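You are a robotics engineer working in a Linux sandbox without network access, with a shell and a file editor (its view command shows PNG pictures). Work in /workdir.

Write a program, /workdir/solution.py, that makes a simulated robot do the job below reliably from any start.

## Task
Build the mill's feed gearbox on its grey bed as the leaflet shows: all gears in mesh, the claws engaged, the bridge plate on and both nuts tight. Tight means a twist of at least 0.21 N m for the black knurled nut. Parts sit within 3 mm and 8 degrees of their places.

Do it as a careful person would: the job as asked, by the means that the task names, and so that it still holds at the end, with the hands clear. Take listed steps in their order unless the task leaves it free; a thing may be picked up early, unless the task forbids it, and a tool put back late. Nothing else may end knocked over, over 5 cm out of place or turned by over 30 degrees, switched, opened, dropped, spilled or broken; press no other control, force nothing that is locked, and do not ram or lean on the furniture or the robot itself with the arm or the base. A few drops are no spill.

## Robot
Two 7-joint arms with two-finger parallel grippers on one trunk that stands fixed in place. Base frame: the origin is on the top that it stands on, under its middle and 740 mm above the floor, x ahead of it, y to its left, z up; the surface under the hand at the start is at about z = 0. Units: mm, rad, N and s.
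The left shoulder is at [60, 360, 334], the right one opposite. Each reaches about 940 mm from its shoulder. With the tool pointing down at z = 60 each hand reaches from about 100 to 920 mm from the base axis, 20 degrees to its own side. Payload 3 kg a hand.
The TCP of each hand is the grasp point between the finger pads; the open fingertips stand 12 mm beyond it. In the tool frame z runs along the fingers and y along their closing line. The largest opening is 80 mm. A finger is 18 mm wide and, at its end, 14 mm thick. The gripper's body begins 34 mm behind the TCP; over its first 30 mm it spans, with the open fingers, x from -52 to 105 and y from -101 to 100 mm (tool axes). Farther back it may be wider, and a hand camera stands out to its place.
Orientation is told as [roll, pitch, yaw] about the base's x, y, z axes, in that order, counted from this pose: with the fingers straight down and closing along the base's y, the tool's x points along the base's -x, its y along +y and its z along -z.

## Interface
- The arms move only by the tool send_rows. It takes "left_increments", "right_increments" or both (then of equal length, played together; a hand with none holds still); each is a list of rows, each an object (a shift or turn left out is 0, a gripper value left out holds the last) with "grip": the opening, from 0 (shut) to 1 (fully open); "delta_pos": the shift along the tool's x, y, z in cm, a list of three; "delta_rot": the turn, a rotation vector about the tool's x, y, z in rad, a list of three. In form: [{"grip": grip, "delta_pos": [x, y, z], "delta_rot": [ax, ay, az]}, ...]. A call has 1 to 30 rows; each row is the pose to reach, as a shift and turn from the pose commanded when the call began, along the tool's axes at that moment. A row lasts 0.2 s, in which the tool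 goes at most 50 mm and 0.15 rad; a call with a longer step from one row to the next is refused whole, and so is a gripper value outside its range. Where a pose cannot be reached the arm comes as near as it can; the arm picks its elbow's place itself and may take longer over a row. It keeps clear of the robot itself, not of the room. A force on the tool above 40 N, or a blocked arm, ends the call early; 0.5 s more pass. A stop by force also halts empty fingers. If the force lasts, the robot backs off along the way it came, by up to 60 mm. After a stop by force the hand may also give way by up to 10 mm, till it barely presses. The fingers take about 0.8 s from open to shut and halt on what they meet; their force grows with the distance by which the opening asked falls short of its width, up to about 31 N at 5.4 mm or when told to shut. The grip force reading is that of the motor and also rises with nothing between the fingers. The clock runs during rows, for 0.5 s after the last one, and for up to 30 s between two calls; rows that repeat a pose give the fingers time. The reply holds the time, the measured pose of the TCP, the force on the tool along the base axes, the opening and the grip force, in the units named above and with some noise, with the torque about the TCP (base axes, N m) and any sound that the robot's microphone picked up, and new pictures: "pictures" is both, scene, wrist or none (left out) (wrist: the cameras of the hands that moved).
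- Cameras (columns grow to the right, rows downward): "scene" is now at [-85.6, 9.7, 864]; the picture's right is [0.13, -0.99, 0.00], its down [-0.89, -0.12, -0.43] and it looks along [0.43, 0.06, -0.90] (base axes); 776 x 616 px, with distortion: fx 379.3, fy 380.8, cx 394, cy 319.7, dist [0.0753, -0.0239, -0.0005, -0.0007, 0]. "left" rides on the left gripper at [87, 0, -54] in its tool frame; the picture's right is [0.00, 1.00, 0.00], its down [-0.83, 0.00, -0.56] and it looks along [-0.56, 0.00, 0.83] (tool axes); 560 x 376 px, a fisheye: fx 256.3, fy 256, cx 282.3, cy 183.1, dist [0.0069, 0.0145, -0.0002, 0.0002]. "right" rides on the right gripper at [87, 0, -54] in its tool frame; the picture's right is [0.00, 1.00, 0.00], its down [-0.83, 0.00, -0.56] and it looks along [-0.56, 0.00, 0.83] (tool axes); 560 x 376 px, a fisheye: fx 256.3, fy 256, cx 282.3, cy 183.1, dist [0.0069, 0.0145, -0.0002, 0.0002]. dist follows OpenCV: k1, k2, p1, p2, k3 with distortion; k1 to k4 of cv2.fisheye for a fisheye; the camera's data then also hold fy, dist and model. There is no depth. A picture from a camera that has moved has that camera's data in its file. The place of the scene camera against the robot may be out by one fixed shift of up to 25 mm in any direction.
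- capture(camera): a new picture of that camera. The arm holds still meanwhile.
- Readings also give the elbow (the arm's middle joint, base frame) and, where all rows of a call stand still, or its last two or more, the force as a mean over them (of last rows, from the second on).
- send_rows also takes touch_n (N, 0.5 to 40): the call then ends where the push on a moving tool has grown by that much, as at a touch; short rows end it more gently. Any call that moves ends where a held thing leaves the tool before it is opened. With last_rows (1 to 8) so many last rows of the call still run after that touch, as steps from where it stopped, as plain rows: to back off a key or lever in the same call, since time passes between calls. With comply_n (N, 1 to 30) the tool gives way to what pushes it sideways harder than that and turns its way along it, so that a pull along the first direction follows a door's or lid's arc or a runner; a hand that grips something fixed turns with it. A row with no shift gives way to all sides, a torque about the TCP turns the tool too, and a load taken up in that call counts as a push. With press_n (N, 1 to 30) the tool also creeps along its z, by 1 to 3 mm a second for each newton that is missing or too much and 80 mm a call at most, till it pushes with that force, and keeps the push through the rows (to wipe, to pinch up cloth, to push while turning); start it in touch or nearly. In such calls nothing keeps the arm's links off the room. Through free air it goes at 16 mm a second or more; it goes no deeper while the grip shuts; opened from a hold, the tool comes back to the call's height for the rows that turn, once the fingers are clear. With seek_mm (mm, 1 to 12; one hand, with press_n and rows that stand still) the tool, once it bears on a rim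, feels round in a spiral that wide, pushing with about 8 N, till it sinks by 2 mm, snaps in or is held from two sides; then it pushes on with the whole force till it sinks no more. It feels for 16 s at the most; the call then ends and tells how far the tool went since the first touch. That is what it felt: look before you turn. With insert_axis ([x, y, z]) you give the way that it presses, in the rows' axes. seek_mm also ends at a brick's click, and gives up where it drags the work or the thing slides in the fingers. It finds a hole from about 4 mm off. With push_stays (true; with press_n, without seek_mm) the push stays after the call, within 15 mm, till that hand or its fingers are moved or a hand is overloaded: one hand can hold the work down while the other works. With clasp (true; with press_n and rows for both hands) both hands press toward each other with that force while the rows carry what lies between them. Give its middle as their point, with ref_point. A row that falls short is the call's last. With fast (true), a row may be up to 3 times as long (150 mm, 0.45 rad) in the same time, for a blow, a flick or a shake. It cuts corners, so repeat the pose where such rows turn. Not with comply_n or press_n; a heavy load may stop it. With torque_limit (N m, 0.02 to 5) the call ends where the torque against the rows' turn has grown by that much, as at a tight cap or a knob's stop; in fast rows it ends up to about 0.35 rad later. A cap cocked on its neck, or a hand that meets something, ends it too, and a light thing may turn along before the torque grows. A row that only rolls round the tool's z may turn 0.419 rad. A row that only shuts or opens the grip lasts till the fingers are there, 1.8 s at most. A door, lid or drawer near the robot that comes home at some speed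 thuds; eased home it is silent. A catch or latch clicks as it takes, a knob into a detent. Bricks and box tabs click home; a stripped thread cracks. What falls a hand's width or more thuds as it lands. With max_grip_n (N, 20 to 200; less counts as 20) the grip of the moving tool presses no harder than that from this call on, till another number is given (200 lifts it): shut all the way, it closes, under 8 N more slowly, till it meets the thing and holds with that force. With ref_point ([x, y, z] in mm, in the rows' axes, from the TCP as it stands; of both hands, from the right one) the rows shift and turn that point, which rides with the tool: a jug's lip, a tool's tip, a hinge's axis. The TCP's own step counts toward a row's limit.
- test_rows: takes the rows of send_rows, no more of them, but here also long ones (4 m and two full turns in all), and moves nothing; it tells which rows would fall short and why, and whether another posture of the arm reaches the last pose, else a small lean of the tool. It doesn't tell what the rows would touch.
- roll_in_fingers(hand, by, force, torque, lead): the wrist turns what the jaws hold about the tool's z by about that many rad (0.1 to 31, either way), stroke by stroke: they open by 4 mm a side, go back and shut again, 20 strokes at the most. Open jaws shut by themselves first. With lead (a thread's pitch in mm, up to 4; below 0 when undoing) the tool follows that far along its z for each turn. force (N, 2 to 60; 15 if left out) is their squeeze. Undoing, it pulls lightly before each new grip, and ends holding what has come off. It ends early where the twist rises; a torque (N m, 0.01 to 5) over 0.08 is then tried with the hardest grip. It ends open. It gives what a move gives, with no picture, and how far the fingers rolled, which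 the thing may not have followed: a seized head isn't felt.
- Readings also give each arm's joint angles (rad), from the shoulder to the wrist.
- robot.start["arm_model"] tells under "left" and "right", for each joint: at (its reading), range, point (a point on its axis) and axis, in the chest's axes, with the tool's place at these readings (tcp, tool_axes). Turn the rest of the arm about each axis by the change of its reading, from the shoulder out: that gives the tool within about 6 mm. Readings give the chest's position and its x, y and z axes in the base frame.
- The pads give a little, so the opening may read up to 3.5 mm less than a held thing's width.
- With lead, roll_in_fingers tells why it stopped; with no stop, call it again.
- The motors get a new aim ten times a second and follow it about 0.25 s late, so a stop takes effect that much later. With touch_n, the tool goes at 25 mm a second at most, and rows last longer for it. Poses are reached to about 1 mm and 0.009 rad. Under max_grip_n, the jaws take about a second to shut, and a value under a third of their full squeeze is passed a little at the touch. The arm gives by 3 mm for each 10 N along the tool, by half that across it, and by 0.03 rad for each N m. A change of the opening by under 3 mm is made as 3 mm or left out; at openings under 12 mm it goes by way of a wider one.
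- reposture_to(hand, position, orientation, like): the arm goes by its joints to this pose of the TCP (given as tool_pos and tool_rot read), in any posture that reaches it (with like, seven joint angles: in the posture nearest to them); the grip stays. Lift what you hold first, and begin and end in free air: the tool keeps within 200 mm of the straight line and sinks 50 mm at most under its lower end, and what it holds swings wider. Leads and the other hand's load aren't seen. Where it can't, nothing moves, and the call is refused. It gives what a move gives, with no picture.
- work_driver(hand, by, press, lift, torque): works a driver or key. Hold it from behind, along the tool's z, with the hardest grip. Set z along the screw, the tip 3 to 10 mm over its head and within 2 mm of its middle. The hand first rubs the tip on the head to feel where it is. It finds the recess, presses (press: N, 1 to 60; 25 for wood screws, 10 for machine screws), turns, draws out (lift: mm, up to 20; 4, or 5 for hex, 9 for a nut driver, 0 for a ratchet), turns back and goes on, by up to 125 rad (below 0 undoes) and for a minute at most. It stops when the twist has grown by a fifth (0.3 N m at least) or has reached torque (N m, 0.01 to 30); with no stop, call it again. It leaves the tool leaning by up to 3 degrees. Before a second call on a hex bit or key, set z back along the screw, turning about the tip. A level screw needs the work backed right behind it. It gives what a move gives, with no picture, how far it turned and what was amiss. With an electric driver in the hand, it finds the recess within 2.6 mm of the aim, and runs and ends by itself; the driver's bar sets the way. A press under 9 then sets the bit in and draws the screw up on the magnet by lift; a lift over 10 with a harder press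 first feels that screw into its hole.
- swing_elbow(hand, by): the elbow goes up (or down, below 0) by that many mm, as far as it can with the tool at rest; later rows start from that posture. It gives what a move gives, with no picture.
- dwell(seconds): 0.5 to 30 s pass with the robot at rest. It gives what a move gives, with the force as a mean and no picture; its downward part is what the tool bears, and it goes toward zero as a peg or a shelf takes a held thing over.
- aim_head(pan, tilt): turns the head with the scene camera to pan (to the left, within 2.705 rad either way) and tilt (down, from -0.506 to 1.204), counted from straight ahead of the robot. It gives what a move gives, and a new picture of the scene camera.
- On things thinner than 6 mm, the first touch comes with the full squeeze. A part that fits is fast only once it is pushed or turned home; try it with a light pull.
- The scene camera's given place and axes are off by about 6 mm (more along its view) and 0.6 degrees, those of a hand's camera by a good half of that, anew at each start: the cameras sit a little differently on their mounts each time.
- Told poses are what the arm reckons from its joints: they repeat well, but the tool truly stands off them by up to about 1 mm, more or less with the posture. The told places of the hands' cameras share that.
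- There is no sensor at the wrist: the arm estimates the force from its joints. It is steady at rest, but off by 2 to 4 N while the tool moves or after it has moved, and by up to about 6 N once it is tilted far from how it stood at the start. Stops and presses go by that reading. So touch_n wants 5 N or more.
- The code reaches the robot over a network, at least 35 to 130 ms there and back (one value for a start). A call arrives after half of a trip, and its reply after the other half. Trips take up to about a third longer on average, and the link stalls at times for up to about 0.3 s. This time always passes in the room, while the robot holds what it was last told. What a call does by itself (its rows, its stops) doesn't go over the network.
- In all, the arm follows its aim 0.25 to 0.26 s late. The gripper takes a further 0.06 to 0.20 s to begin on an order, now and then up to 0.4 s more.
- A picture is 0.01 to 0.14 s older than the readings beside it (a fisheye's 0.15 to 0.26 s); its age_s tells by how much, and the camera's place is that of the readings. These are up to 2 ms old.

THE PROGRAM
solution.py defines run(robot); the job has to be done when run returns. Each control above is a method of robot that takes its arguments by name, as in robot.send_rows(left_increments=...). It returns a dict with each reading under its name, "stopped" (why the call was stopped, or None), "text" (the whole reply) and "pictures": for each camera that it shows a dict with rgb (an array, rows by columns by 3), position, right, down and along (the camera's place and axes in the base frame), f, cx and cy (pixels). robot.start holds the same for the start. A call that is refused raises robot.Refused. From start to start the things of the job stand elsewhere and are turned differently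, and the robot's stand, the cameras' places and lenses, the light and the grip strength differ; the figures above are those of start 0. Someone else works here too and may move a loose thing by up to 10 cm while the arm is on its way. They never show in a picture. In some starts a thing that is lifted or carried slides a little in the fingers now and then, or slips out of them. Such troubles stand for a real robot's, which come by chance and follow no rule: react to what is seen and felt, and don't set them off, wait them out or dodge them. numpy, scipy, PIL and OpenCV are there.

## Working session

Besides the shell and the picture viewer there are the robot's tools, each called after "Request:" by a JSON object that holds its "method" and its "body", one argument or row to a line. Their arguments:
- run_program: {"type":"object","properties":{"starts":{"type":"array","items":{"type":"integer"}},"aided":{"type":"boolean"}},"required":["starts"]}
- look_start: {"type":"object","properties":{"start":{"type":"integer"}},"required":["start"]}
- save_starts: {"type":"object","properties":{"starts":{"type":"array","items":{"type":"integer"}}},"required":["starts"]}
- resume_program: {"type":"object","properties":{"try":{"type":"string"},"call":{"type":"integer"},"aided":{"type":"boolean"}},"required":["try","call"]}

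Start 0 reads:
t: 0.0
left_tool_pos: [590.0, 340.8, 368.1]
left_tool_rot: [0.0, 0.0, 0.002]
left_wrist_force: [0.0, 0.0, 0.0]
left_torque: [0.0, 0.0, 0.0]
left_gripper_width: 80.1
left_grasp_force: 0.0
left_joint angles: [0.052, -0.077, -0.014, 2.066, -0.002, 1.152, 0.038]
left_elbow: [117.9, 358.0, 655.0]
right_tool_pos: [644.2, -253.2, 292.5]
right_tool_rot: [0.0, 0.0, 0.002]
right_wrist_force: [0.0, 0.0, 0.0]
right_torque: [0.0, 0.0, 0.0]
right_gripper_width: 80.1
right_grasp_force: 0.1
right_joint angles: [0.136, 0.173, 0.045, 1.951, -0.009, 1.018, 0.185]
right_elbow: [193.9, -337.9, 631.2]
chest position: [0.0, 0.2, 334.0]
chest axes: [[1.0, 0.0004, 0.0], [-0.0004, 1.0, 0.0], [0.0, 0.0, 1.0]]
head pan, tilt: [0.129, 1.121]
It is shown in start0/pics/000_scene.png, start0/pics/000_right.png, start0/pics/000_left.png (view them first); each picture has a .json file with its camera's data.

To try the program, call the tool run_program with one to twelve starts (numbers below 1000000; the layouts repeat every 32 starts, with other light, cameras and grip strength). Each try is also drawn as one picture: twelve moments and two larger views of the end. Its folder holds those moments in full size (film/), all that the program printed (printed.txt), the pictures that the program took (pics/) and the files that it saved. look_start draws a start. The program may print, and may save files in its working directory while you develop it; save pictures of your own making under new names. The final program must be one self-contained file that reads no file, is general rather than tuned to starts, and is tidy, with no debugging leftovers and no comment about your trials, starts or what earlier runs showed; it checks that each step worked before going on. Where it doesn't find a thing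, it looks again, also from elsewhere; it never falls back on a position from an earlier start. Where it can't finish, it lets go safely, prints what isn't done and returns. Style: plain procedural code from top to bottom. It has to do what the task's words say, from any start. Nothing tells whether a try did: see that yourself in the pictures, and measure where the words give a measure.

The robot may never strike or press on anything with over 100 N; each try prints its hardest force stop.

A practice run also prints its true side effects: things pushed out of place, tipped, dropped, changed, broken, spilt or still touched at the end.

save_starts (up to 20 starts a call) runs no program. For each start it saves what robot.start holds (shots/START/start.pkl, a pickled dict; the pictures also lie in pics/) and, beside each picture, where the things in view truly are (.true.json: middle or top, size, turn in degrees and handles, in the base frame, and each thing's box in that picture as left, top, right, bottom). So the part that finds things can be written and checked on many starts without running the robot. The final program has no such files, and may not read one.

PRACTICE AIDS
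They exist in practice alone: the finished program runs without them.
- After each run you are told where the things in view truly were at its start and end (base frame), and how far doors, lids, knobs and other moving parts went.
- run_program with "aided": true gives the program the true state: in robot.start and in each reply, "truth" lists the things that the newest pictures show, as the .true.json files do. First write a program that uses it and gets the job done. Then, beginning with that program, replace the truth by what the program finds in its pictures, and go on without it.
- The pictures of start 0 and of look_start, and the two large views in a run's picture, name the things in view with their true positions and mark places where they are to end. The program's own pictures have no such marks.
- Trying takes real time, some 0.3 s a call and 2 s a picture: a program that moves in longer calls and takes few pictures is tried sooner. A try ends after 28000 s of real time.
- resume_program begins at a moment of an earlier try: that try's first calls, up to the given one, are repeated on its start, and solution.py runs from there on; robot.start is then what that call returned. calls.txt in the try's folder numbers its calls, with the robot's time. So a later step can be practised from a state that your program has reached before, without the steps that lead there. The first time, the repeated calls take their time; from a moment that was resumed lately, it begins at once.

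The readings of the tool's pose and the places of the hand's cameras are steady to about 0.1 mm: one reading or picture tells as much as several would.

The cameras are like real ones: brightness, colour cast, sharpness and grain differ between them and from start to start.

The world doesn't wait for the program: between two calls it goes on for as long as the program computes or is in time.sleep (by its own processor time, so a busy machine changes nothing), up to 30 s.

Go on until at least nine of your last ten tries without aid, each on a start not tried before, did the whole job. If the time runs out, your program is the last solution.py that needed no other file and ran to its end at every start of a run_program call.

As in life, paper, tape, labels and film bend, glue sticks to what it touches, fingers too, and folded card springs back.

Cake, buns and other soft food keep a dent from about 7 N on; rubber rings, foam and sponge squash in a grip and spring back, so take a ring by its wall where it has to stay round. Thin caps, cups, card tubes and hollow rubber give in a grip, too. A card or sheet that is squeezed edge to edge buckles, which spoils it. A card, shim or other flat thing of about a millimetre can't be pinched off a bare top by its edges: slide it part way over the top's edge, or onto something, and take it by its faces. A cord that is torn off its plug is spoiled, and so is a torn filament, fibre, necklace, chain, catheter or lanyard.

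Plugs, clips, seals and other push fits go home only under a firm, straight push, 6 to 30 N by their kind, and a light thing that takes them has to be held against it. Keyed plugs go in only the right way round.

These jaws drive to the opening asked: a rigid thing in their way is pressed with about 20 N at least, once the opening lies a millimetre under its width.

```bash
cd /workdir; ls -laR . | head -50; cat start0/pics/*.json; nproc; free -g; python3 -c "import cv2, scipy, numpy, sys; print(cv2.__version__, scipy.__version__, numpy.__version__, sys.version)"
```

```text
.:
total 16
drwxr-xr-x  4 agent agent 4096 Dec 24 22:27 .
drwxr-xr-x 22 root  root  4096 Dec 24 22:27 ..
drwxr-xr-x  2 agent agent 4096 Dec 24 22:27 pics
drwxr-xr-x  3 agent agent 4096 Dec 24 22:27 start0

./pics:
total 8
drwxr-xr-x 2 agent agent 4096 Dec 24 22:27 .
drwxr-xr-x 4 agent agent 4096 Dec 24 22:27 ..

./start0:
total 12
drwxr-xr-x 3 agent agent 4096 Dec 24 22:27 .
drwxr-xr-x 4 agent agent 4096 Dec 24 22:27 ..
drwxr-xr-x 2 agent agent 4096 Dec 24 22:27 pics

./start0/pics:
total 1340
drwxr-xr-x 2 agent agent   4096 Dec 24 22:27 .
drwxr-xr-x 3 agent agent   4096 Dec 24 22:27 ..
-rw-r--r-- 1 agent agent    268 Jan  1  1970 000_left.json
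-rw-r--r-- 1 agent agent 325109 Jan  1  1970 000_left.png
-rw-r--r-- 1 agent agent    269 Jan  1  1970 000_right.json
-rw-r--r-- 1 agent agent 306120 Jan  1  1970 000_right.png
-rw-r--r-- 1 agent agent    270 Jan  1  1970 000_scene.json
-rw-r--r-- 1 agent agent 715863 Jan  1  1970 000_scene.png
{"position": [504.5, 340.4, 420.6], "right": [-0.0006, 1.0, 0.0006], "down": [0.8262, 0.0001, 0.5634], "along": [0.5634, 0.0008, -0.8262], "f": 256.3, "cx": 282.3, "cy": 183.1, "fy": 256.0, "dist": [0.0069, 0.0145, -0.0002, 0.0002], "model": "fisheye", "age_s": 0.203}{"position": [557.0, -253.5, 346.5], "right": [-0.0006, 1.0, 0.0003], "down": [0.8262, 0.0003, 0.5635], "along": [0.5635, 0.0006, -0.8262], "f": 256.3, "cx": 282.3, "cy": 183.1, "fy": 256.0, "dist": [0.0069, 0.0145, -0.0002, 0.0002], "model": "fisheye", "age_s": 0.198}{"position": [-85.6, 9.7, 864.0], "right": [0.13, -0.9915, 0.0], "down": [-0.893, -0.1171, -0.4345], "along": [0.4308, 0.0565, -0.9007], "f": 379.3, "cx": 394.0, "cy": 319.7, "fy": 380.8, "dist": [0.0753, -0.0239, -0.0005, -0.0007, 0], "model": "radial", "age_s": 0.043}2
               total        used        free      shared  buff/cache   available
Mem:               3           0           3           0           0           3
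Swap:              0           0           0
4.12.0 1.16.1 2.3.5 3.13.15 (main, Aug  5 2026, 12:25:43) [GCC 15.3.0]
```

View /workdir/start0/pics/000_scene.png

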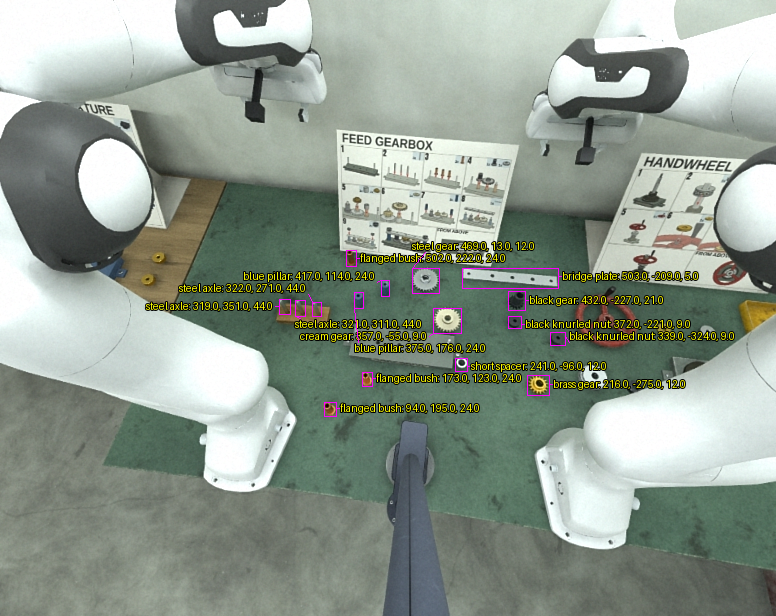

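View /workdir/start0/pics/000_right.png

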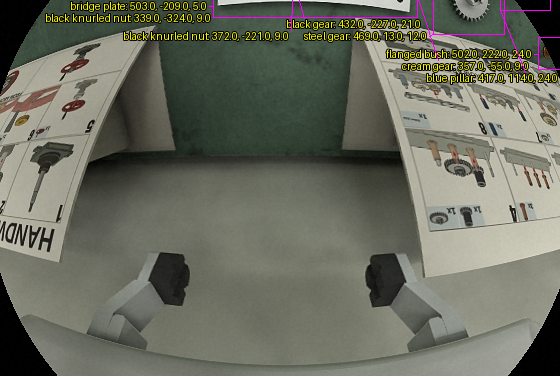

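View /workdir/start0/pics/000_left.png

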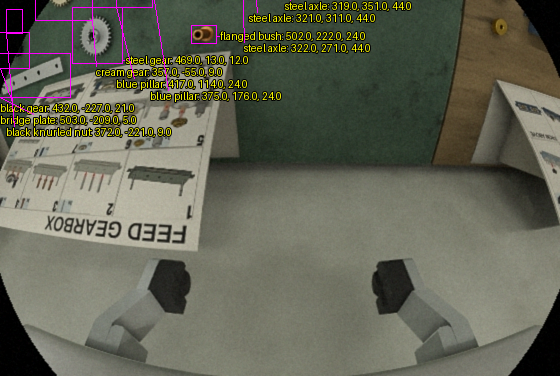

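Request:
{"method": "save_starts", "body": {
  "starts": [0,1,2,3,4,5,6,7,8,9,10,11,12,13,14,15]
}}

```text
shots/0: start.pkl, pics/000_scene.true.json, pics/000_right.true.json, pics/000_left.true.json
shots/1: start.pkl, pics/000_scene.true.json, pics/000_right.true.json, pics/000_left.true.json
shots/2: start.pkl, pics/000_scene.true.json, pics/000_right.true.json, pics/000_left.true.json
shots/3: start.pkl, pics/000_scene.true.json, pics/000_right.true.json, pics/000_left.true.json
shots/4: start.pkl, pics/000_scene.true.json, pics/000_right.true.json, pics/000_left.true.json
shots/5: start.pkl, pics/000_scene.true.json, pics/000_right.true.json, pics/000_left.true.json
shots/6: start.pkl, pics/000_scene.true.json, pics/000_right.true.json, pics/000_left.true.json
shots/7: start.pkl, pics/000_scene.true.json, pics/000_right.true.json, pics/000_left.true.json
shots/8: start.pkl, pics/000_scene.true.json, pics/000_right.true.json, pics/000_left.true.json
shots/9: start.pkl, pics/000_scene.true.json, pics/000_right.true.json, pics/000_left.true.json
shots/10: start.pkl, pics/000_scene.true.json, pics/000_right.true.json, pics/000_left.true.json
shots/11: start.pkl, pics/000_scene.true.json, pics/000_right.true.json, pics/000_left.true.json
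shots/12: start.pkl, pics/000_scene.true.json, pics/000_right.true.json, pics/000_left.true.json
shots/13: start.pkl, pics/000_scene.true.json, pics/000_right.true.json, pics/000_left.true.json
shots/14: start.pkl, pics/000_scene.true.json, pics/000_right.true.json, pics/000_left.true.json
shots/15: start.pkl, pics/000_scene.true.json, pics/000_right.true.json, pics/000_left.true.json
```

Request:
{"method": "look_start", "body": {
  "start": 1
}}

```text
t: 0.0
left_tool_pos: [588.4, 311.7, 347.4]
left_tool_rot: [0.0, 0.0, -0.002]
left_wrist_force: [0.0, 0.0, 0.0]
left_torque: [0.0, 0.0, 0.0]
left_gripper_width: 79.9
left_grasp_force: 0.0
left_joint angles: [0.061, -0.063, 0.03, 2.103, 0.002, 1.101, 0.089]
left_elbow: [122.0, 353.9, 654.9]
right_tool_pos: [663.7, -165.7, 300.3]
right_tool_rot: [0.0, 0.0, 0.002]
right_wrist_force: [0.0, 0.0, 0.0]
right_torque: [0.0, 0.0, 0.0]
right_gripper_width: 79.9
right_grasp_force: 0.1
right_joint angles: [0.248, 0.286, 0.07, 1.772, -0.023, 1.084, 0.325]
right_elbow: [222.0, -313.0, 613.8]
chest position: [-0.0, 0.0, 334.0]
chest axes: [[1.0, 0.0, 0.0], [0.0, 1.0, 0.0], [0.0, 0.0, 1.0]]
head pan, tilt: [0.012, 1.147]
pictures: runs/002_start1/pics/000_scene.png, runs/002_start1/pics/000_right.png, runs/002_start1/pics/000_left.png
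```

```bash
cd /workdir; ls shots/0 shots/0/pics; python3 -c "
import json,pickle
t=json.load(open('shots/0/pics/000_scene.true.json'))
print(type(t))
for x in (t if isinstance(t,list) else t.items()): print(x)
s=pickle.load(open('shots/0/start.pkl','rb'))
for k,v in s.items():
    if k!='pictures': print(k,repr(v)[:3000])
for k,v in s['pictures'].items(): print(k,{a:(b if a!='rgb' else b.shape) for a,b in v.items()})
"
```

```text
shots/0:
pics
start.pkl

shots/0/pics:
000_left.json
000_left.png
000_left.true.json
000_right.json
000_right.png
000_right.true.json
000_scene.json
000_scene.png
000_scene.true.json
<class 'dict'>
('time_s', 0.0)
('things', [{'name': 'steel axle', 'centre': [319.0, 351.0, 44.0], 'size': [10.0, 10.0, 76.0], 'yaw': -88.0, 'tilt': 0, 'foot_top_z': [6.0, 82.0], 'box': [279, 299, 290, 314]}, {'name': 'flanged bush', 'centre': [502.0, 222.0, 24.0], 'size': [25.0, 25.0, 47.0], 'yaw': -8.0, 'tilt': 0, 'foot_top_z': [0.0, 47.0], 'box': [346, 250, 356, 266]}, {'name': 'steel axle', 'centre': [321.0, 311.0, 44.0], 'size': [10.0, 10.0, 76.0], 'yaw': -88.0, 'tilt': 0, 'foot_top_z': [6.0, 82.0], 'box': [295, 300, 305, 316]}, {'name': 'flanged bush', 'centre': [173.0, 123.0, 24.0], 'size': [25.0, 25.0, 47.0], 'yaw': -66.0, 'tilt': 0, 'foot_top_z': [0.0, 47.0], 'box': [362, 372, 372, 386]}, {'name': 'steel axle', 'centre': [322.0, 271.0, 44.0], 'size': [10.0, 10.0, 76.0], 'yaw': -88.0, 'tilt': 0, 'foot_top_z': [6.0, 82.0], 'box': [312, 302, 321, 316]}, {'name': 'flanged bush', 'centre': [94.0, 195.0, 24.0], 'size': [25.0, 25.0, 47.0], 'yaw': 75.0, 'tilt': 0, 'foot_top_z': [0.0, 47.0], 'box': [324, 402, 336, 416]}, {'name': 'black gear', 'centre': [432.0, -227.0, 21.0], 'size': [40.0, 39.0, 42.0], 'yaw': -122.0, 'tilt': 0, 'foot_top_z': [0.0, 42.0], 'box':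 [508, 291, 525, 310]}, {'name': 'steel gear', 'centre': [469.0, 13.0, 12.0], 'size': [74.0, 74.0, 23.0], 'yaw': -164.0, 'tilt': 0, 'foot_top_z': [0.0, 23.0], 'box': [412, 268, 439, 293]}, {'name': 'brass gear', 'centre': [216.0, -275.0, 12.0], 'size': [44.0, 44.0, 24.0], 'yaw': 147.0, 'tilt': 0, 'foot_top_z': [0.0, 24.0], 'box': [527, 375, 549, 395]}, {'name': 'short spacer', 'centre': [241.0, -96.0, 12.0], 'size': [25.0, 25.0, 23.0], 'yaw': 103.0, 'tilt': 0, 'foot_top_z': [0.0, 23.0], 'box': [455, 358, 467, 371]}, {'name': 'cream gear', 'centre': [357.0, -55.0, 9.0], 'size': [69.0, 70.0, 18.0], 'yaw': 50.0, 'tilt': 0, 'foot_top_z': [0.0, 19.0], 'box': [433, 308, 461, 333]}, {'name': 'blue pillar', 'centre': [417.0, 114.0, 24.0], 'size': [21.0, 21.0, 48.0], 'yaw': -20.0, 'tilt': 0, 'foot_top_z': [0.0, 48.0], 'box': [381, 280, 389, 296]}, {'name': 'blue pillar', 'centre': [375.0, 176.0, 24.0], 'size': [21.0, 21.0, 48.0], 'yaw': -37.0, 'tilt': 0, 'foot_top_z': [0.0, 48.0], 'box': [354, 292, 363, 308]}, {'name': 'bridge plate', 'centre': [503.0, -209.0, 5.0], 'size': [244.0, 30.0, 10.0], 'yaw': 91.0, 'tilt': 0, 'foot_top_z': [0.0, 10.0], 'box': [462, 268, 558, 288]}, {'name': 'black knurled nut', 'centre': [372.0, -221.0, 9.0], 'size': [30.0, 30.0, 17.0], 'yaw': 86.0, 'tilt': 0, 'foot_top_z': [0.0, 17.0], 'box': [508, 316, 521, 328]}, {'name': 'black knurled nut', 'centre': [339.0, -324.0, 9.0], 'size': [30.0, 30.0, 17.0], 'yaw': -27.0, 'tilt': 0, 'foot_top_z': [0.0, 17.0], 'box': [550, 332, 565, 345]}])
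stopped None
text 't: 0.0\nleft_tool_pos: [590.0, 340.8, 368.1]\nleft_tool_rot: [0.0, 0.0, 0.002]\nleft_wrist_force: [0.0, 0.0, 0.0]\nleft_torque: [0.0, 0.0, 0.0]\nleft_gripper_width: 80.1\nleft_grasp_force: 0.0\nleft_joint angles: [0.052, -0.077, -0.014, 2.066, -0.002, 1.152, 0.038]\nleft_elbow: [117.9, 358.0, 655.0]\nright_tool_pos: [644.2, -253.2, 292.5]\nright_tool_rot: [0.0, 0.0, 0.002]\nright_wrist_force: [0.0, 0.0, 0.0]\nright_torque: [0.0, 0.0, 0.0]\nright_gripper_width: 80.1\nright_grasp_force: 0.1\nright_joint angles: [0.136, 0.173, 0.045, 1.951, -0.009, 1.018, 0.185]\nright_elbow: [193.9, -337.9, 631.2]\nchest position: [0.0, 0.2, 334.0]\nchest axes: [[1.0, 0.0004, 0.0], [-0.0004, 1.0, 0.0], [0.0, 0.0, 1.0]]\nhead pan, tilt: [0.129, 1.121]'
t 0.0
left_tool_pos [590.0, 340.8, 368.1]
left_tool_rot [0.0, 0.0, 0.002]
left_wrist_force [0.0, 0.0, 0.0]
left_torque [0.0, 0.0, 0.0]
left_gripper_width 80.1
left_grasp_force 0.0
left_joint angles [0.052, -0.077, -0.014, 2.066, -0.002, 1.152, 0.038]
left_elbow [117.9, 358.0, 655.0]
right_tool_pos [644.2, -253.2, 292.5]
right_tool_rot [0.0, 0.0, 0.002]
right_wrist_force [0.0, 0.0, 0.0]
right_torque [0.0, 0.0, 0.0]
right_gripper_width 80.1
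right_grasp_force 0.1
right_joint angles [0.136, 0.173, 0.045, 1.951, -0.009, 1.018, 0.185]
right_elbow [193.9, -337.9, 631.2]
chest position [0.0, 0.2, 334.0]
chest axes [[1.0, 0.0004, 0.0], [-0.0004, 1.0, 0.0], [0.0, 0.0, 1.0]]
head pan, tilt [0.129, 1.121]
arm_model {'left': {'at': [0.05184, -0.07749, -0.01449, 2.0663, -0.00122, 1.15262, 0.03875], 'range': [[-2.86234, 2.86234], [-1.72788, 1.72788], [-2.86234, 2.86234], [0.10472, 3.03687], [-2.86234, 2.86234], [-0.57596, 3.12414], [-3.64774, 2.07694]], 'point': [[60.0, 360.0, 0.0], [60.0, 360.0, 0.0], [35.6, 361.3, 315.1], [117.8, 358.2, 321.5], [501.9, 343.8, 241.0], [501.9, 343.8, 241.0], [589.9, 340.4, 134.0]], 'axis': [[0.0, 0.0, -1.0], [0.0518, 0.9987, 0.0], [0.0773, -0.004, -0.997], [0.0373, 0.9993, -0.0011], [-0.9132, 0.0346, 0.406], [0.0379, 0.9993, 0.0001], [-0.0002, 0.0, 1.0]], 'slides': [False, False, False, False, False, False, False], 'tcp': [589.9, 340.4, 34.0], 'tool_axes': [[-1.0, -0.0009, -0.0002], [-0.0009, 1.0, 0.0], [0.0002, 0.0, -1.0]]}, 'right': {'at': [0.13614, 0.17279, 0.04608, 1.95128, -0.0096, 1.01735, 0.18588], 'range': [[-2.86234, 2.86234], [-1.72788, 1.72788], [-2.86234, 2.86234], [0.10472, 3.03687], [-2.86234, 2.86234], [-0.57596, 3.12414], [-3.64774, 2.07694]], 'point': [[60.0, -360.0, 0.0], [60.0, -360.0, 0.0], [113.8, -352.6, 311.3], [193.7, -337.8, 297.2], [557.6, -270.0, 165.7], [557.6, -270.0, 165.7], [644.1, -253.6, 58.7]], 'axis': [[0.0, 0.0, 1.0], [-0.1357, 0.9907, 0.0], [0.1703, 0.0233, 0.9851], [-0.1806, 0.9835, 0.0079], [0.8362, 0.1578, -0.5253], [-0.1856, 0.9826, -0.0002], [0.0005, -0.0001, -1.0]], 'slides': [False, False, False, False, False, False, False], 'tcp': [644.1, -253.7, -41.3], 'tool_axes': [[-1.0, -0.0008, -0.0005], [-0.0008, 1.0, -0.0001], [0.0005, -0.0001, -1.0]]}}
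scene {'position': array([-85.6,   9.7, 864. ]), 'right': array([ 0.13  , -0.9915,  0.    ]), 'down': array([-0.893 , -0.1171, -0.4345]), 'along': array([ 0.4308,  0.0565, -0.9007]), 'f': 379.3, 'cx': 394.0, 'cy': 319.7, 'fy': 380.8, 'dist': array([ 0.0753, -0.0239, -0.0005, -0.0007,  0.    ]), 'model': 'radial', 'age_s': 0.043, 'rgb': (616, 776, 3)}
right {'position': array([ 557. , -253.5,  346.5]), 'right': array([-6.e-04,  1.e+00,  3.e-04]), 'down': array([8.262e-01, 3.000e-04, 5.635e-01]), 'along': array([ 5.635e-01,  6.000e-04, -8.262e-01]), 'f': 256.3, 'cx': 282.3, 'cy': 183.1, 'fy': 256.0, 'dist': array([ 0.0069,  0.0145, -0.0002,  0.0002]), 'model': 'fisheye', 'age_s': 0.198, 'rgb': (376, 560, 3)}
left {'position': array([504.5, 340.4, 420.6]), 'right': array([-6.e-04,  1.e+00,  6.e-04]), 'down': array([8.262e-01, 1.000e-04, 5.634e-01]), 'along': array([ 5.634e-01,  8.000e-04, -8.262e-01]), 'f': 256.3, 'cx': 282.3, 'cy': 183.1, 'fy': 256.0, 'dist': array([ 0.0069,  0.0145, -0.0002,  0.0002]), 'model': 'fisheye', 'age_s': 0.203, 'rgb': (376, 560, 3)}
```

View /workdir/runs/002_start1/pics/000_scene.png

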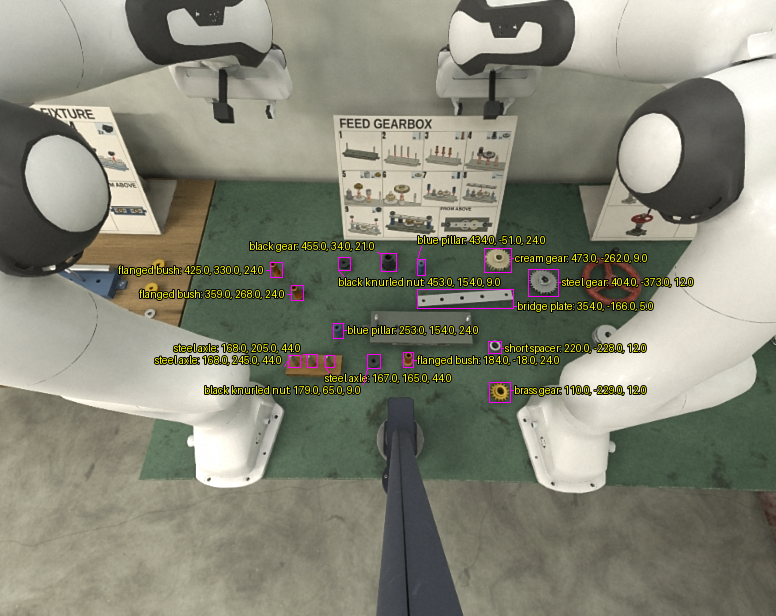

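Request:
{"method": "save_starts", "body": {
  "starts": [16,17,18,19,20,21,22,23,24,25,26,27,28,29,30,31]
}}

```text
shots/16: start.pkl, pics/000_scene.true.json, pics/000_right.true.json, pics/000_left.true.json
shots/17: start.pkl, pics/000_scene.true.json, pics/000_right.true.json, pics/000_left.true.json
shots/18: start.pkl, pics/000_scene.true.json, pics/000_right.true.json, pics/000_left.true.json
shots/19: start.pkl, pics/000_scene.true.json, pics/000_right.true.json, pics/000_left.true.json
shots/20: start.pkl, pics/000_scene.true.json, pics/000_right.true.json, pics/000_left.true.json
shots/21: start.pkl, pics/000_scene.true.json, pics/000_right.true.json, pics/000_left.true.json
shots/22: start.pkl, pics/000_scene.true.json, pics/000_right.true.json, pics/000_left.true.json
shots/23: start.pkl, pics/000_scene.true.json, pics/000_right.true.json, pics/000_left.true.json
shots/24: start.pkl, pics/000_scene.true.json, pics/000_right.true.json, pics/000_left.true.json
shots/25: start.pkl, pics/000_scene.true.json, pics/000_right.true.json, pics/000_left.true.json
shots/26: start.pkl, pics/000_scene.true.json, pics/000_right.true.json, pics/000_left.true.json
shots/27: start.pkl, pics/000_scene.true.json, pics/000_right.true.json, pics/000_left.true.json
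shots/28: start.pkl, pics/000_scene.true.json, pics/000_right.true.json, pics/000_left.true.json
shots/29: start.pkl, pics/000_scene.true.json, pics/000_right.true.json, pics/000_left.true.json
shots/30: start.pkl, pics/000_scene.true.json, pics/000_right.true.json, pics/000_left.true.json
shots/31: start.pkl, pics/000_scene.true.json, pics/000_right.true.json, pics/000_left.true.json
```

```bash
cd /workdir; mkdir -p tmp; cat > mont.py <<'E'
import pickle,sys,numpy as np,cv2
ims=[]
for s in map(int,sys.argv[2:]):
    d=pickle.load(open(f'shots/{s}/start.pkl','rb'))
    im=d['pictures']['scene']['rgb'][100:480,130:700].copy()
    cv2.putText(im,str(s),(5,25),0,0.9,(255,0,0),2)
    ims.append(im)
rows=[np.hstack(ims[i:i+3]) for i in range(0,len(ims),3)]
cv2.imwrite(sys.argv[1],np.vstack(rows)[:,:,::-1])
E
python3 mont.py tmp/m.png 2 3 4 5 6 7 8 9 10
```

```text
(no output)
```

View /workdir/tmp/m.png

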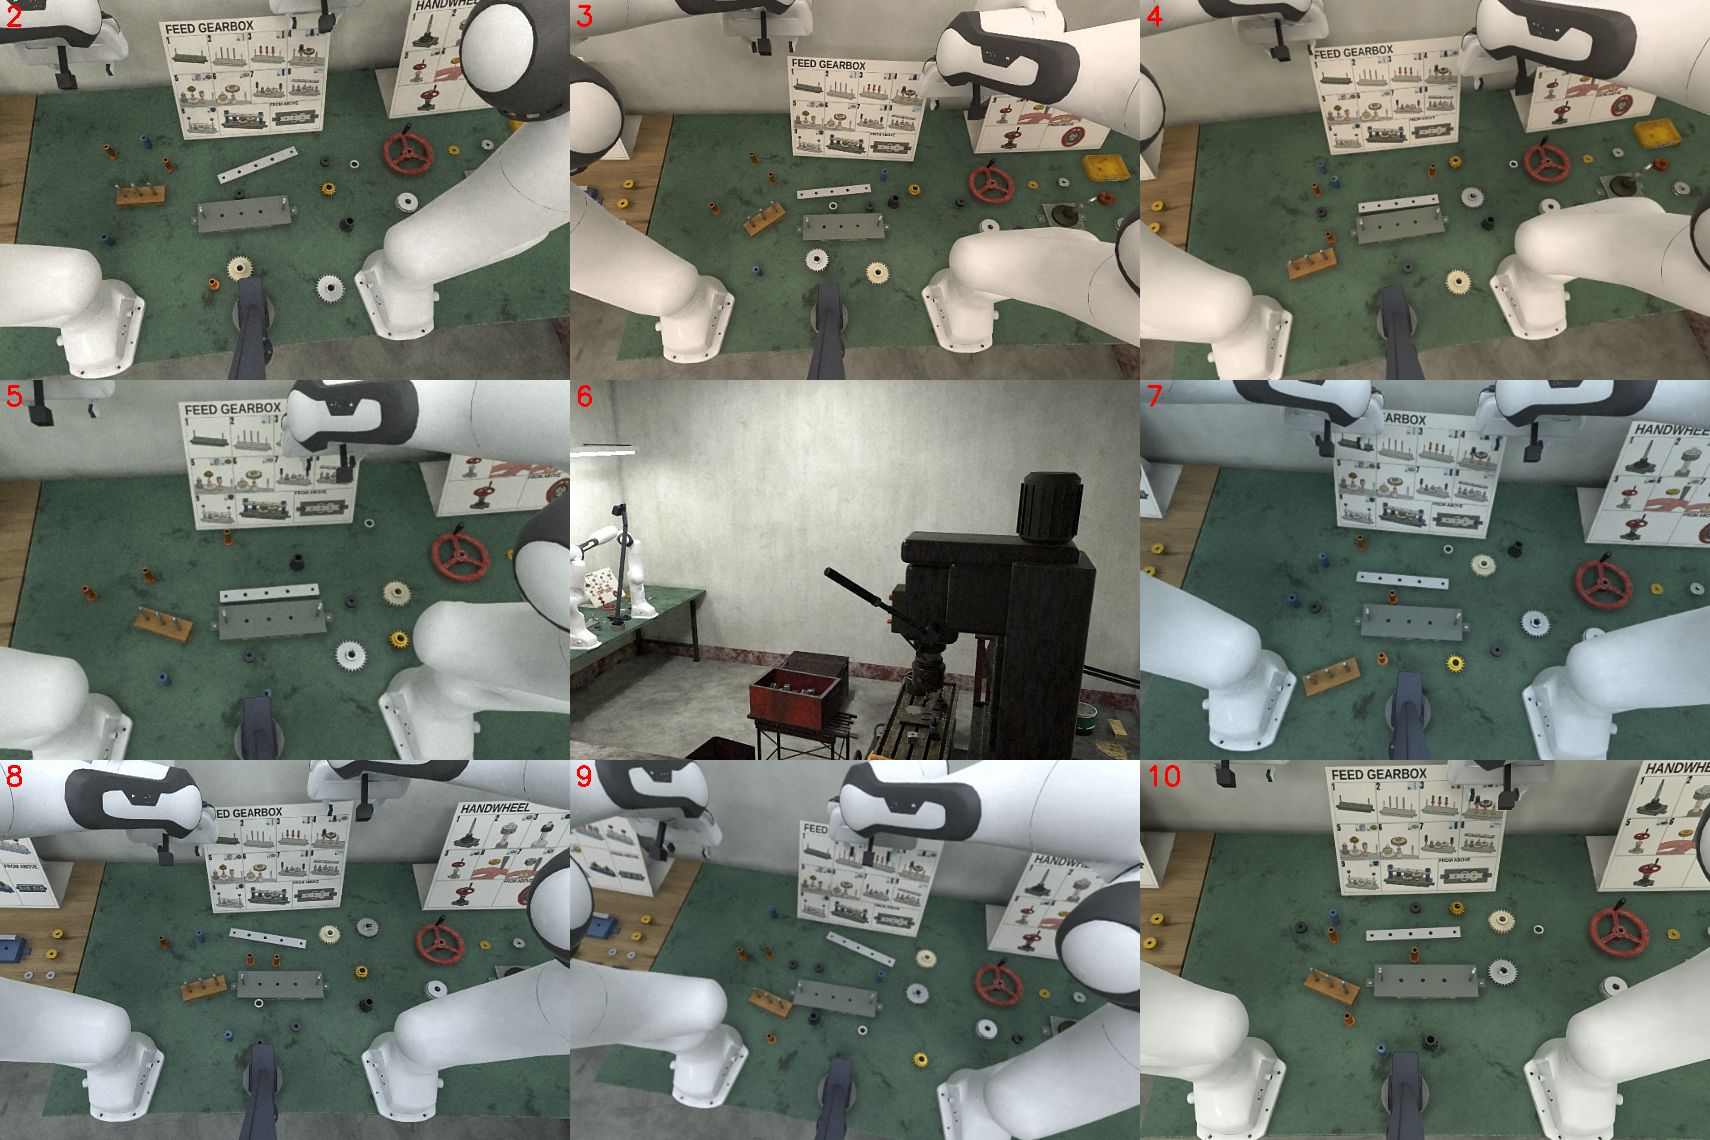

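```bash
cd /workdir; python3 -c "
import json,pickle,collections,numpy as np
D=collections.defaultdict(list)
for s in range(32):
    d=pickle.load(open(f'shots/{s}/start.pkl','rb'))
    t=json.load(open(f'shots/{s}/pics/000_scene.true.json'))
    print(s,len(t['things']),d['head pan, tilt'],d['left_tool_pos'],d['right_tool_pos'],d['chest position'], d['pictures']['scene']['f'],d['pictures']['left']['f'],d['pictures']['scene']['position'], [k for k in t if k not in('time_s','things')])
    for x in t['things']: D[x['name']].append(x['centre']+x['size']+[x['yaw'],x['tilt']])
for k,v in D.items():
    v=np.array(v);print(k,len(v),v.min(0),v.max(0))
"
```

```text
0 16 [0.129, 1.121] [590.0, 340.8, 368.1] [644.2, -253.2, 292.5] [0.0, 0.2, 334.0] 379.3 256.3 [-85.6   9.7 864. ] []
1 16 [0.012, 1.147] [588.4, 311.7, 347.4] [663.7, -165.7, 300.3] [-0.0, 0.0, 334.0] 376.4 256.3 [-87.5   0.9 862.1] []
2 16 [-0.106, 1.196] [517.1, 295.5, 294.4] [601.4, -205.5, 302.7] [-0.1, 0.2, 333.9] 334.0 256.3 [-92.8  -7.1 858.7] []
3 16 [-0.03, 1.148] [600.2, 119.7, 366.4] [442.6, -312.7, 331.0] [0.1, 0.1, 334.1] 298.6 256.3 [-87.6  -2.1 862. ] []
4 16 [-0.157, 1.164] [647.2, 159.3, 305.2] [428.7, -299.4, 353.5] [0.0, -0.0, 334.0] 317.5 256.3 [-90.1 -11.  860.8] []
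5 16 [-0.084, 1.143] [580.6, 312.7, 343.9] [490.0, -181.0, 277.3] [-0.3, -0.1, 334.0] 387.5 256.3 [-87.4  -6.1 862.3] []Traceback (most recent call last):
  File "<string>", line 7, in <module>
    print(s,len(t['things']),d['head pan, tilt'],d['left_tool_pos'],d['right_tool_pos'],d['chest position'], d['pictures']['scene']['f'],d['pictures']['left']['f'],d['pictures']['scene']['position'], [k for k in t if k not in('time_s','things')])
                             ~^^^^^^^^^^^^^^^^^^
KeyError: 'head pan, tilt'
```

```bash
cd /workdir; python3 -c "
import json,pickle,collections,numpy as np
D=collections.defaultdict(list)
for s in range(32):
    d=pickle.load(open(f'shots/{s}/start.pkl','rb'))
    t=json.load(open(f'shots/{s}/pics/000_scene.true.json'))
    if s==6: print(d['text'], d.keys())
    if s>5: print(s,len(t['things']),d.get('head pan, tilt'),d['left_tool_pos'],d['right_tool_pos'],d['pictures']['scene']['f'],d['pictures']['left']['f'],d['pictures']['scene']['position'], [k for k in t if k not in('time_s','things')])
    for x in t['things']: D[x['name']].append(x['centre']+x['size']+[x['yaw'],x['tilt']])
for k,v in D.items():
    v=np.array(v);print(k,len(v),v.min(0),v.max(0))
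"
```

```text
t: 0.0
left_tool_pos: [484.5, 346.0, 277.5]
left_tool_rot: [0.0, 0.0, 0.0]
left_wrist_force: [0.0, 0.0, 0.0]
left_torque: [0.0, 0.0, 0.0]
left_gripper_width: 80.1
left_grasp_force: 0.0
left_joint angles: [0.0, -0.3, 0.031, 2.546, 0.012, 0.895, 0.024]
left_elbow: [45.0, 356.7, 660.0]
right_tool_pos: [482.8, -44.2, 365.8]
right_tool_rot: [0.0, 0.0, 0.0]
right_wrist_force: [0.0, 0.0, 0.0]
right_torque: [0.0, 0.0, 0.0]
right_gripper_width: 80.1
right_grasp_force: 0.1
right_joint angles: [0.749, -0.084, -0.105, 2.079, -0.009, 1.147, 0.649]
right_elbow: [105.8, -329.1, 656.0]
chest position: [0.2, -0.0, 334.2]
chest axes: [[1.0, 0.0004, 0.0], [-0.0004, 1.0, 0.0], [0.0, 0.0, 1.0]] dict_keys(['stopped', 'text', 't', 'left_tool_pos', 'left_tool_rot', 'left_wrist_force', 'left_torque', 'left_gripper_width', 'left_grasp_force', 'left_joint angles', 'left_elbow', 'right_tool_pos', 'right_tool_rot', 'right_wrist_force', 'right_torque', 'right_gripper_width', 'right_grasp_force', 'right_joint angles', 'right_elbow', 'chest position', 'chest axes', 'pictures', 'arm_model'])
6 16 None [484.5, 346.0, 277.5] [482.8, -44.2, 365.8] 560.4 256.3 [-2765.6  3531.3  1446. ] []
7 16 [0.054, 1.169] [529.1, 183.3, 277.6] [522.1, -200.6, 294.7] 360.3 256.3 [-89.9   3.9 860.5] []
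8 16 [-0.007, 1.161] [502.3, 202.9, 291.3] [543.1, -195.5, 367.2] 314.6 256.3 [-8.890e+01 -6.000e-01  8.611e+02] []
9 16 [0.173, 1.127] [480.2, 469.5, 310.3] [525.3, 14.3, 339.8] 295.2 256.3 [-86.7  12.8 863.6] []
10 16 [-0.005, 1.162] [613.4, 328.9, 291.8] [559.8, -178.9, 296.3] 378.7 256.3 [-8.91e+01 -4.00e-01  8.61e+02] []
11 16 [0.208, 1.103] [545.3, 380.4, 345.0] [568.3, -108.7, 292.4] 385.0 256.3 [-84.8  15.8 865.5] []
12 16 [0.475, 1.159] [467.8, 495.5, 369.2] [557.4, 50.7, 359.3] 334.7 256.3 [-96.5  32.6 861.3] []
13 16 [-0.239, 1.143] [555.1, 73.5, 351.9] [476.2, -434.9, 382.0] 372.9 256.3 [-89.2 -17.3 862.4] []
14 16 [0.079, 1.129] [502.5, 261.2, 280.8] [665.0, -163.6, 317.7] 317.6 256.3 [-85.9   5.8 863.4] []
15 16 [-0.059, 1.141] [439.6, 292.8, 373.4] [522.6, -125.9, 283.8] 381.9 256.3 [-87.2  -4.3 862.5] []
16 16 [0.145, 1.152] [426.6, 355.8, 380.1] [484.5, -27.1, 336.9] 316.5 256.3 [-88.7  10.4 861.8] []
17 16 [-0.449, 1.101] [484.1, -31.6, 328.2] [386.1, -550.0, 319.1] 298.0 256.3 [-90.6 -33.5 865.5] []
18 16 None [491.4, 458.7, 280.3] [512.6, -35.4, 327.3] 306.9 256.3 [-1098.3  3114.8  1296.3] []
19 16 None [555.9, -62.6, 277.4] [381.6, -413.1, 277.7] 297.7 256.3 [-1770.3  2929.7  1104.3] []
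20 16 [0.035, 1.154] [529.7, 200.6, 290.8] [670.7, -183.6, 338.3] 362.2 256.3 [-88.3   2.5 861.6] []
21 16 None [68.6, 780.1, 276.6] [484.7, 28.4, 372.6] 293.8 256.3 [-1610.3  3481.4  1569. ] []
22 16 [-0.066, 1.091] [621.3, 191.3, 378.6] [502.3, -216.4, 382.0] 363.1 256.3 [-82.2  -5.2 866.4] []
23 16 [0.131, 1.197] [514.4, 194.3, 348.1] [493.6, -213.1, 361.0] 390.0 256.3 [-93.3   8.8 858.6] []
24 16 [0.016, 1.18] [572.9, 282.6, 352.8] [603.6, -239.0, 301.9] 302.4 256.3 [-90.9   1.1 859.7] []
25 16 [0.021, 1.11] [548.3, -13.6, 347.6] [462.0, -406.4, 357.7] 310.9 256.3 [-83.8   1.6 864.9] []
26 16 [0.349, 1.155] [401.1, 516.1, 383.5] [485.1, -8.5, 349.3] 318.0 256.3 [-92.6  24.5 861.5] []
27 16 [-0.072, 1.098] [534.1, 124.3, 314.8] [491.3, -258.5, 321.0] 299.4 256.3 [-82.9  -5.5 865.8] []
28 14 None [550.9, 34.5, 288.3] [694.5, -359.2, 288.3] 336.7 256.3 [-3224.1 -1090.3  1396.3] []
29 16 [-0.133, 1.122] [564.1, 148.3, 374.4] [585.4, -337.0, 306.2] 402.6 256.3 [-85.8  -9.9 863.9] []
30 16 None [513.6, 132.4, 335.4] [459.6, -301.2, 372.3] 351.0 256.3 [-3177.4 -1150.4  1520.5] []
31 16 [0.37, 1.164] [391.2, 534.9, 382.9] [554.7, 78.1, 374.6] 297.9 256.3 [-94.   25.6 860.9] []
steel axle 91 [  55.  -55.   44.   10.   10.   76. -116.    0.] [358. 811.  44.  10.  10.  76. -53.   0.]
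flanged bush 92 [  36. -178.   24.   25.   25.   47. -177.    0.] [526. 738.  24.  25.  25.  47. 178.   0.]
black gear 31 [  98. -504.   21.   40.   39.   42. -175.    0.] [544. 181.  21.  40.  39.  42. 168.   0.]
steel gear 32 [  43. -464.   12.   74.   74.   23. -175.    0.] [474. 290.  12.  74.  74.  23. 175.   0.]
brass gear 31 [  44. -514.   12.   44.   44.   24. -173.    0.] [478. 468.  12.  44.  44.  24. 175.   0.]
short spacer 31 [ 175. -445.   12.   25.   25.   23. -167.    0.] [517. 290.  12.  25.  25.  23. 179.   0.]
cream gear 32 [  78. -417.    9.   69.   70.   18. -177.    0.] [532. 521.   9.  69.  70.  18. 174.   0.]
blue pillar 62 [  43. -192.   24.   21.   21.   48. -161.    0.] [541. 745.  24.  21.  21.  48. 180.   0.]
bridge plate 32 [  88. -209.    5.  244.   30.   10. -118.    0.] [503. 540.   5. 244.  30.  10.  95.   0.]
black knurled nut 64 [  95. -452.    9.   30.   30.   17. -177.    0.] [505. 745.   9.  30.  30.  17. 176.   0.]
gearbox leaflet 6 [607. -41. 133. 420. 193. 265. -94.   0.] [640. 188. 133. 420. 193. 265. -88.   0.]
brass thumb nut 1 [437. 735.   9.  30.  30.  17.  90.   0.] [437. 735.   9.  30.  30.  17.  90.   0.]
red handwheel 2 [ 402. -640.   34.  147.  147.   68.  -90.    0.] [ 402. -540.   34.  147.  147.   68.  -90.    0.]
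graduated dial 1 [ 252. -600.   10.   58.   58.   20.  -90.    0.] [ 252. -600.   10.   58.   58.   20.  -90.    0.]
axle stand 1 [249. 771.  10. 128.  48.  20. -87.   0.] [249. 771.  10. 128.  48.  20. -87.   0.]
handwheel leaflet 1 [ 631. -730.  133.  420.  193.  265.  -90.    0.] [ 631. -730.  133.  420.  193.  265.  -90.    0.]
```

```bash
cd /workdir; cat > mont.py <<'E'
import pickle,sys,numpy as np,cv2
ims=[]
for s in map(int,sys.argv[2:]):
    d=pickle.load(open(f'shots/{s}/start.pkl','rb'))
    im=cv2.resize(d['pictures']['scene']['rgb'],None,fx=.75,fy=.75,interpolation=cv2.INTER_AREA)
    cv2.putText(im,str(s),(5,25),0,0.9,(255,0,0),2)
    ims.append(im)
rows=[np.hstack(ims[i:i+3]) for i in range(0,len(ims),3)]
cv2.imwrite(sys.argv[1],np.vstack(rows)[:,:,::-1])
E
python3 mont.py tmp/m.png 6 18 19 21 28 30 12 17 31
python3 -c "
import json
for s in (6,18,19,21,28,30):
    t=json.load(open(f'shots/{s}/pics/000_scene.true.json'))
    print(s,[(x['name'],x['centre'],x['yaw']) for x in t['things']])
"
```

```text
6 [('steel axle', [213.0, 327.0, 44.0], -84.0), ('flanged bush', [381.0, 418.0, 24.0], -73.0), ('steel axle', [218.0, 287.0, 44.0], -84.0), ('flanged bush', [475.0, 252.0, 24.0], -152.0), ('steel axle', [222.0, 247.0, 44.0], -84.0), ('flanged bush', [381.0, 293.0, 24.0], -146.0), ('black gear', [186.0, -171.0, 21.0], -60.0), ('steel gear', [327.0, -137.0, 12.0], 35.0), ('brass gear', [254.0, -256.0, 12.0], 13.0), ('short spacer', [180.0, -77.0, 12.0], 179.0), ('cream gear', [447.0, -79.0, 9.0], 63.0), ('blue pillar', [321.0, 311.0, 24.0], 147.0), ('bridge plate', [383.0, 108.0, 5.0], -88.0), ('black knurled nut', [457.0, 105.0, 9.0], -160.0), ('black knurled nut', [175.0, 25.0, 9.0], 112.0), ('gearbox leaflet', [631.0, 47.0, 133.0], -89.0)]
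18 [('steel axle', [217.0, 289.0, 44.0], -87.0), ('flanged bush', [240.0, 360.0, 24.0], 153.0), ('steel axle', [219.0, 249.0, 44.0], -87.0), ('flanged bush', [405.0, 180.0, 24.0], 164.0), ('steel axle', [221.0, 209.0, 44.0], -87.0), ('black gear', [157.0, -80.0, 21.0], 44.0), ('steel gear', [288.0, -166.0, 12.0], 145.0), ('short spacer', [460.0, 154.0, 12.0], -126.0), ('cream gear', [426.0, -133.0, 9.0], -177.0), ('blue pillar', [359.0, 281.0, 24.0], 147.0), ('blue pillar', [359.0, 362.0, 24.0], 15.0), ('bridge plate', [348.0, 97.0, 5.0], 95.0), ('black knurled nut', [280.0, 444.0, 9.0], -49.0), ('black knurled nut', [400.0, -281.0, 9.0], -149.0), ('gearbox leaflet', [633.0, 66.0, 133.0], -88.0), ('brass thumb nut', [437.0, 735.0, 9.0], 90.0)]
19 [('flanged bush', [501.0, -9.0, 24.0], 67.0), ('flanged bush', [117.0, -132.0, 24.0], 36.0), ('steel axle', [129.0, -49.0, 44.0], -116.0), ('flanged bush', [416.0, 180.0, 24.0], 92.0), ('black gear', [207.0, -504.0, 21.0], 151.0), ('steel gear', [226.0, -410.0, 12.0], -145.0), ('brass gear', [167.0, -205.0, 12.0], -161.0), ('short spacer', [236.0, -323.0, 12.0], -137.0), ('cream gear', [442.0, -417.0, 9.0], -101.0), ('blue pillar', [356.0, 101.0, 24.0], 160.0), ('bridge plate', [365.0, -147.0, 5.0], 92.0), ('black knurled nut', [331.0, 159.0, 9.0], 167.0), ('black knurled nut', [478.0, -277.0, 9.0], -67.0), ('gearbox leaflet', [640.0, -24.0, 133.0], -89.0), ('red handwheel', [402.0, -640.0, 34.0], -90.0), ('graduated dial', [252.0, -600.0, 10.0], -90.0)]
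21 [('steel axle', [246.0, 811.0, 44.0], -87.0), ('flanged bush', [161.0, 703.0, 24.0], 12.0), ('steel axle', [249.0, 771.0, 44.0], -87.0), ('flanged bush', [127.0, 630.0, 24.0], -63.0), ('steel axle', [251.0, 731.0, 44.0], -87.0), ('flanged bush', [330.0, 738.0, 24.0], -64.0), ('steel gear', [189.0, 290.0, 12.0], 164.0), ('brass gear', [103.0, 468.0, 12.0], 163.0), ('short spacer', [355.0, 197.0, 12.0], -129.0), ('cream gear', [468.0, 521.0, 9.0], -89.0), ('blue pillar', [475.0, 594.0, 24.0], -55.0), ('blue pillar', [43.0, 745.0, 24.0], -152.0), ('bridge plate', [362.0, 540.0, 5.0], -103.0), ('black knurled nut', [209.0, 607.0, 9.0], 53.0), ('black knurled nut', [403.0, 745.0, 9.0], 58.0), ('axle stand', [249.0, 771.0, 10.0], -87.0)]
28 [('flanged bush', [326.0, 168.0, 24.0], 57.0), ('black gear', [237.0, -260.0, 21.0], 113.0), ('steel gear', [91.0, -227.0, 12.0], 151.0), ('brass gear', [316.0, -320.0, 12.0], -79.0), ('short spacer', [474.0, -373.0, 12.0], -118.0), ('cream gear', [419.0, -216.0, 9.0], 41.0), ('blue pillar', [444.0, 136.0, 24.0], -126.0), ('blue pillar', [460.0, 34.0, 24.0], 40.0), ('bridge plate', [335.0, -81.0, 5.0], -91.0), ('black knurled nut', [408.0, 49.0, 9.0], 176.0), ('black knurled nut', [394.0, -349.0, 9.0], 28.0), ('gearbox leaflet', [618.0, -9.0, 133.0], -94.0), ('handwheel leaflet', [631.0, -730.0, 133.0], -90.0), ('red handwheel', [402.0, -540.0, 34.0], -90.0)]
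30 [('steel axle', [254.0, 228.0, 44.0], -89.0), ('flanged bush', [314.0, 249.0, 24.0], 131.0), ('steel axle', [255.0, 188.0, 44.0], -89.0), ('flanged bush', [323.0, -107.0, 24.0], -91.0), ('steel axle', [256.0, 148.0, 44.0], -89.0), ('flanged bush', [189.0, -125.0, 24.0], -66.0), ('black gear', [127.0, -29.0, 21.0], 59.0), ('steel gear', [456.0, -274.0, 12.0], 175.0), ('brass gear', [363.0, -398.0, 12.0], -173.0), ('cream gear', [532.0, -384.0, 9.0], 93.0), ('blue pillar', [239.0, 73.0, 24.0], -2.0), ('blue pillar', [394.0, 253.0, 24.0], 53.0), ('bridge plate', [433.0, -15.0, 5.0], -118.0), ('black knurled nut', [327.0, 101.0, 9.0], -68.0), ('black knurled nut', [293.0, -452.0, 9.0], -27.0), ('gearbox leaflet', [635.0, -41.0, 133.0], -92.0)]
```

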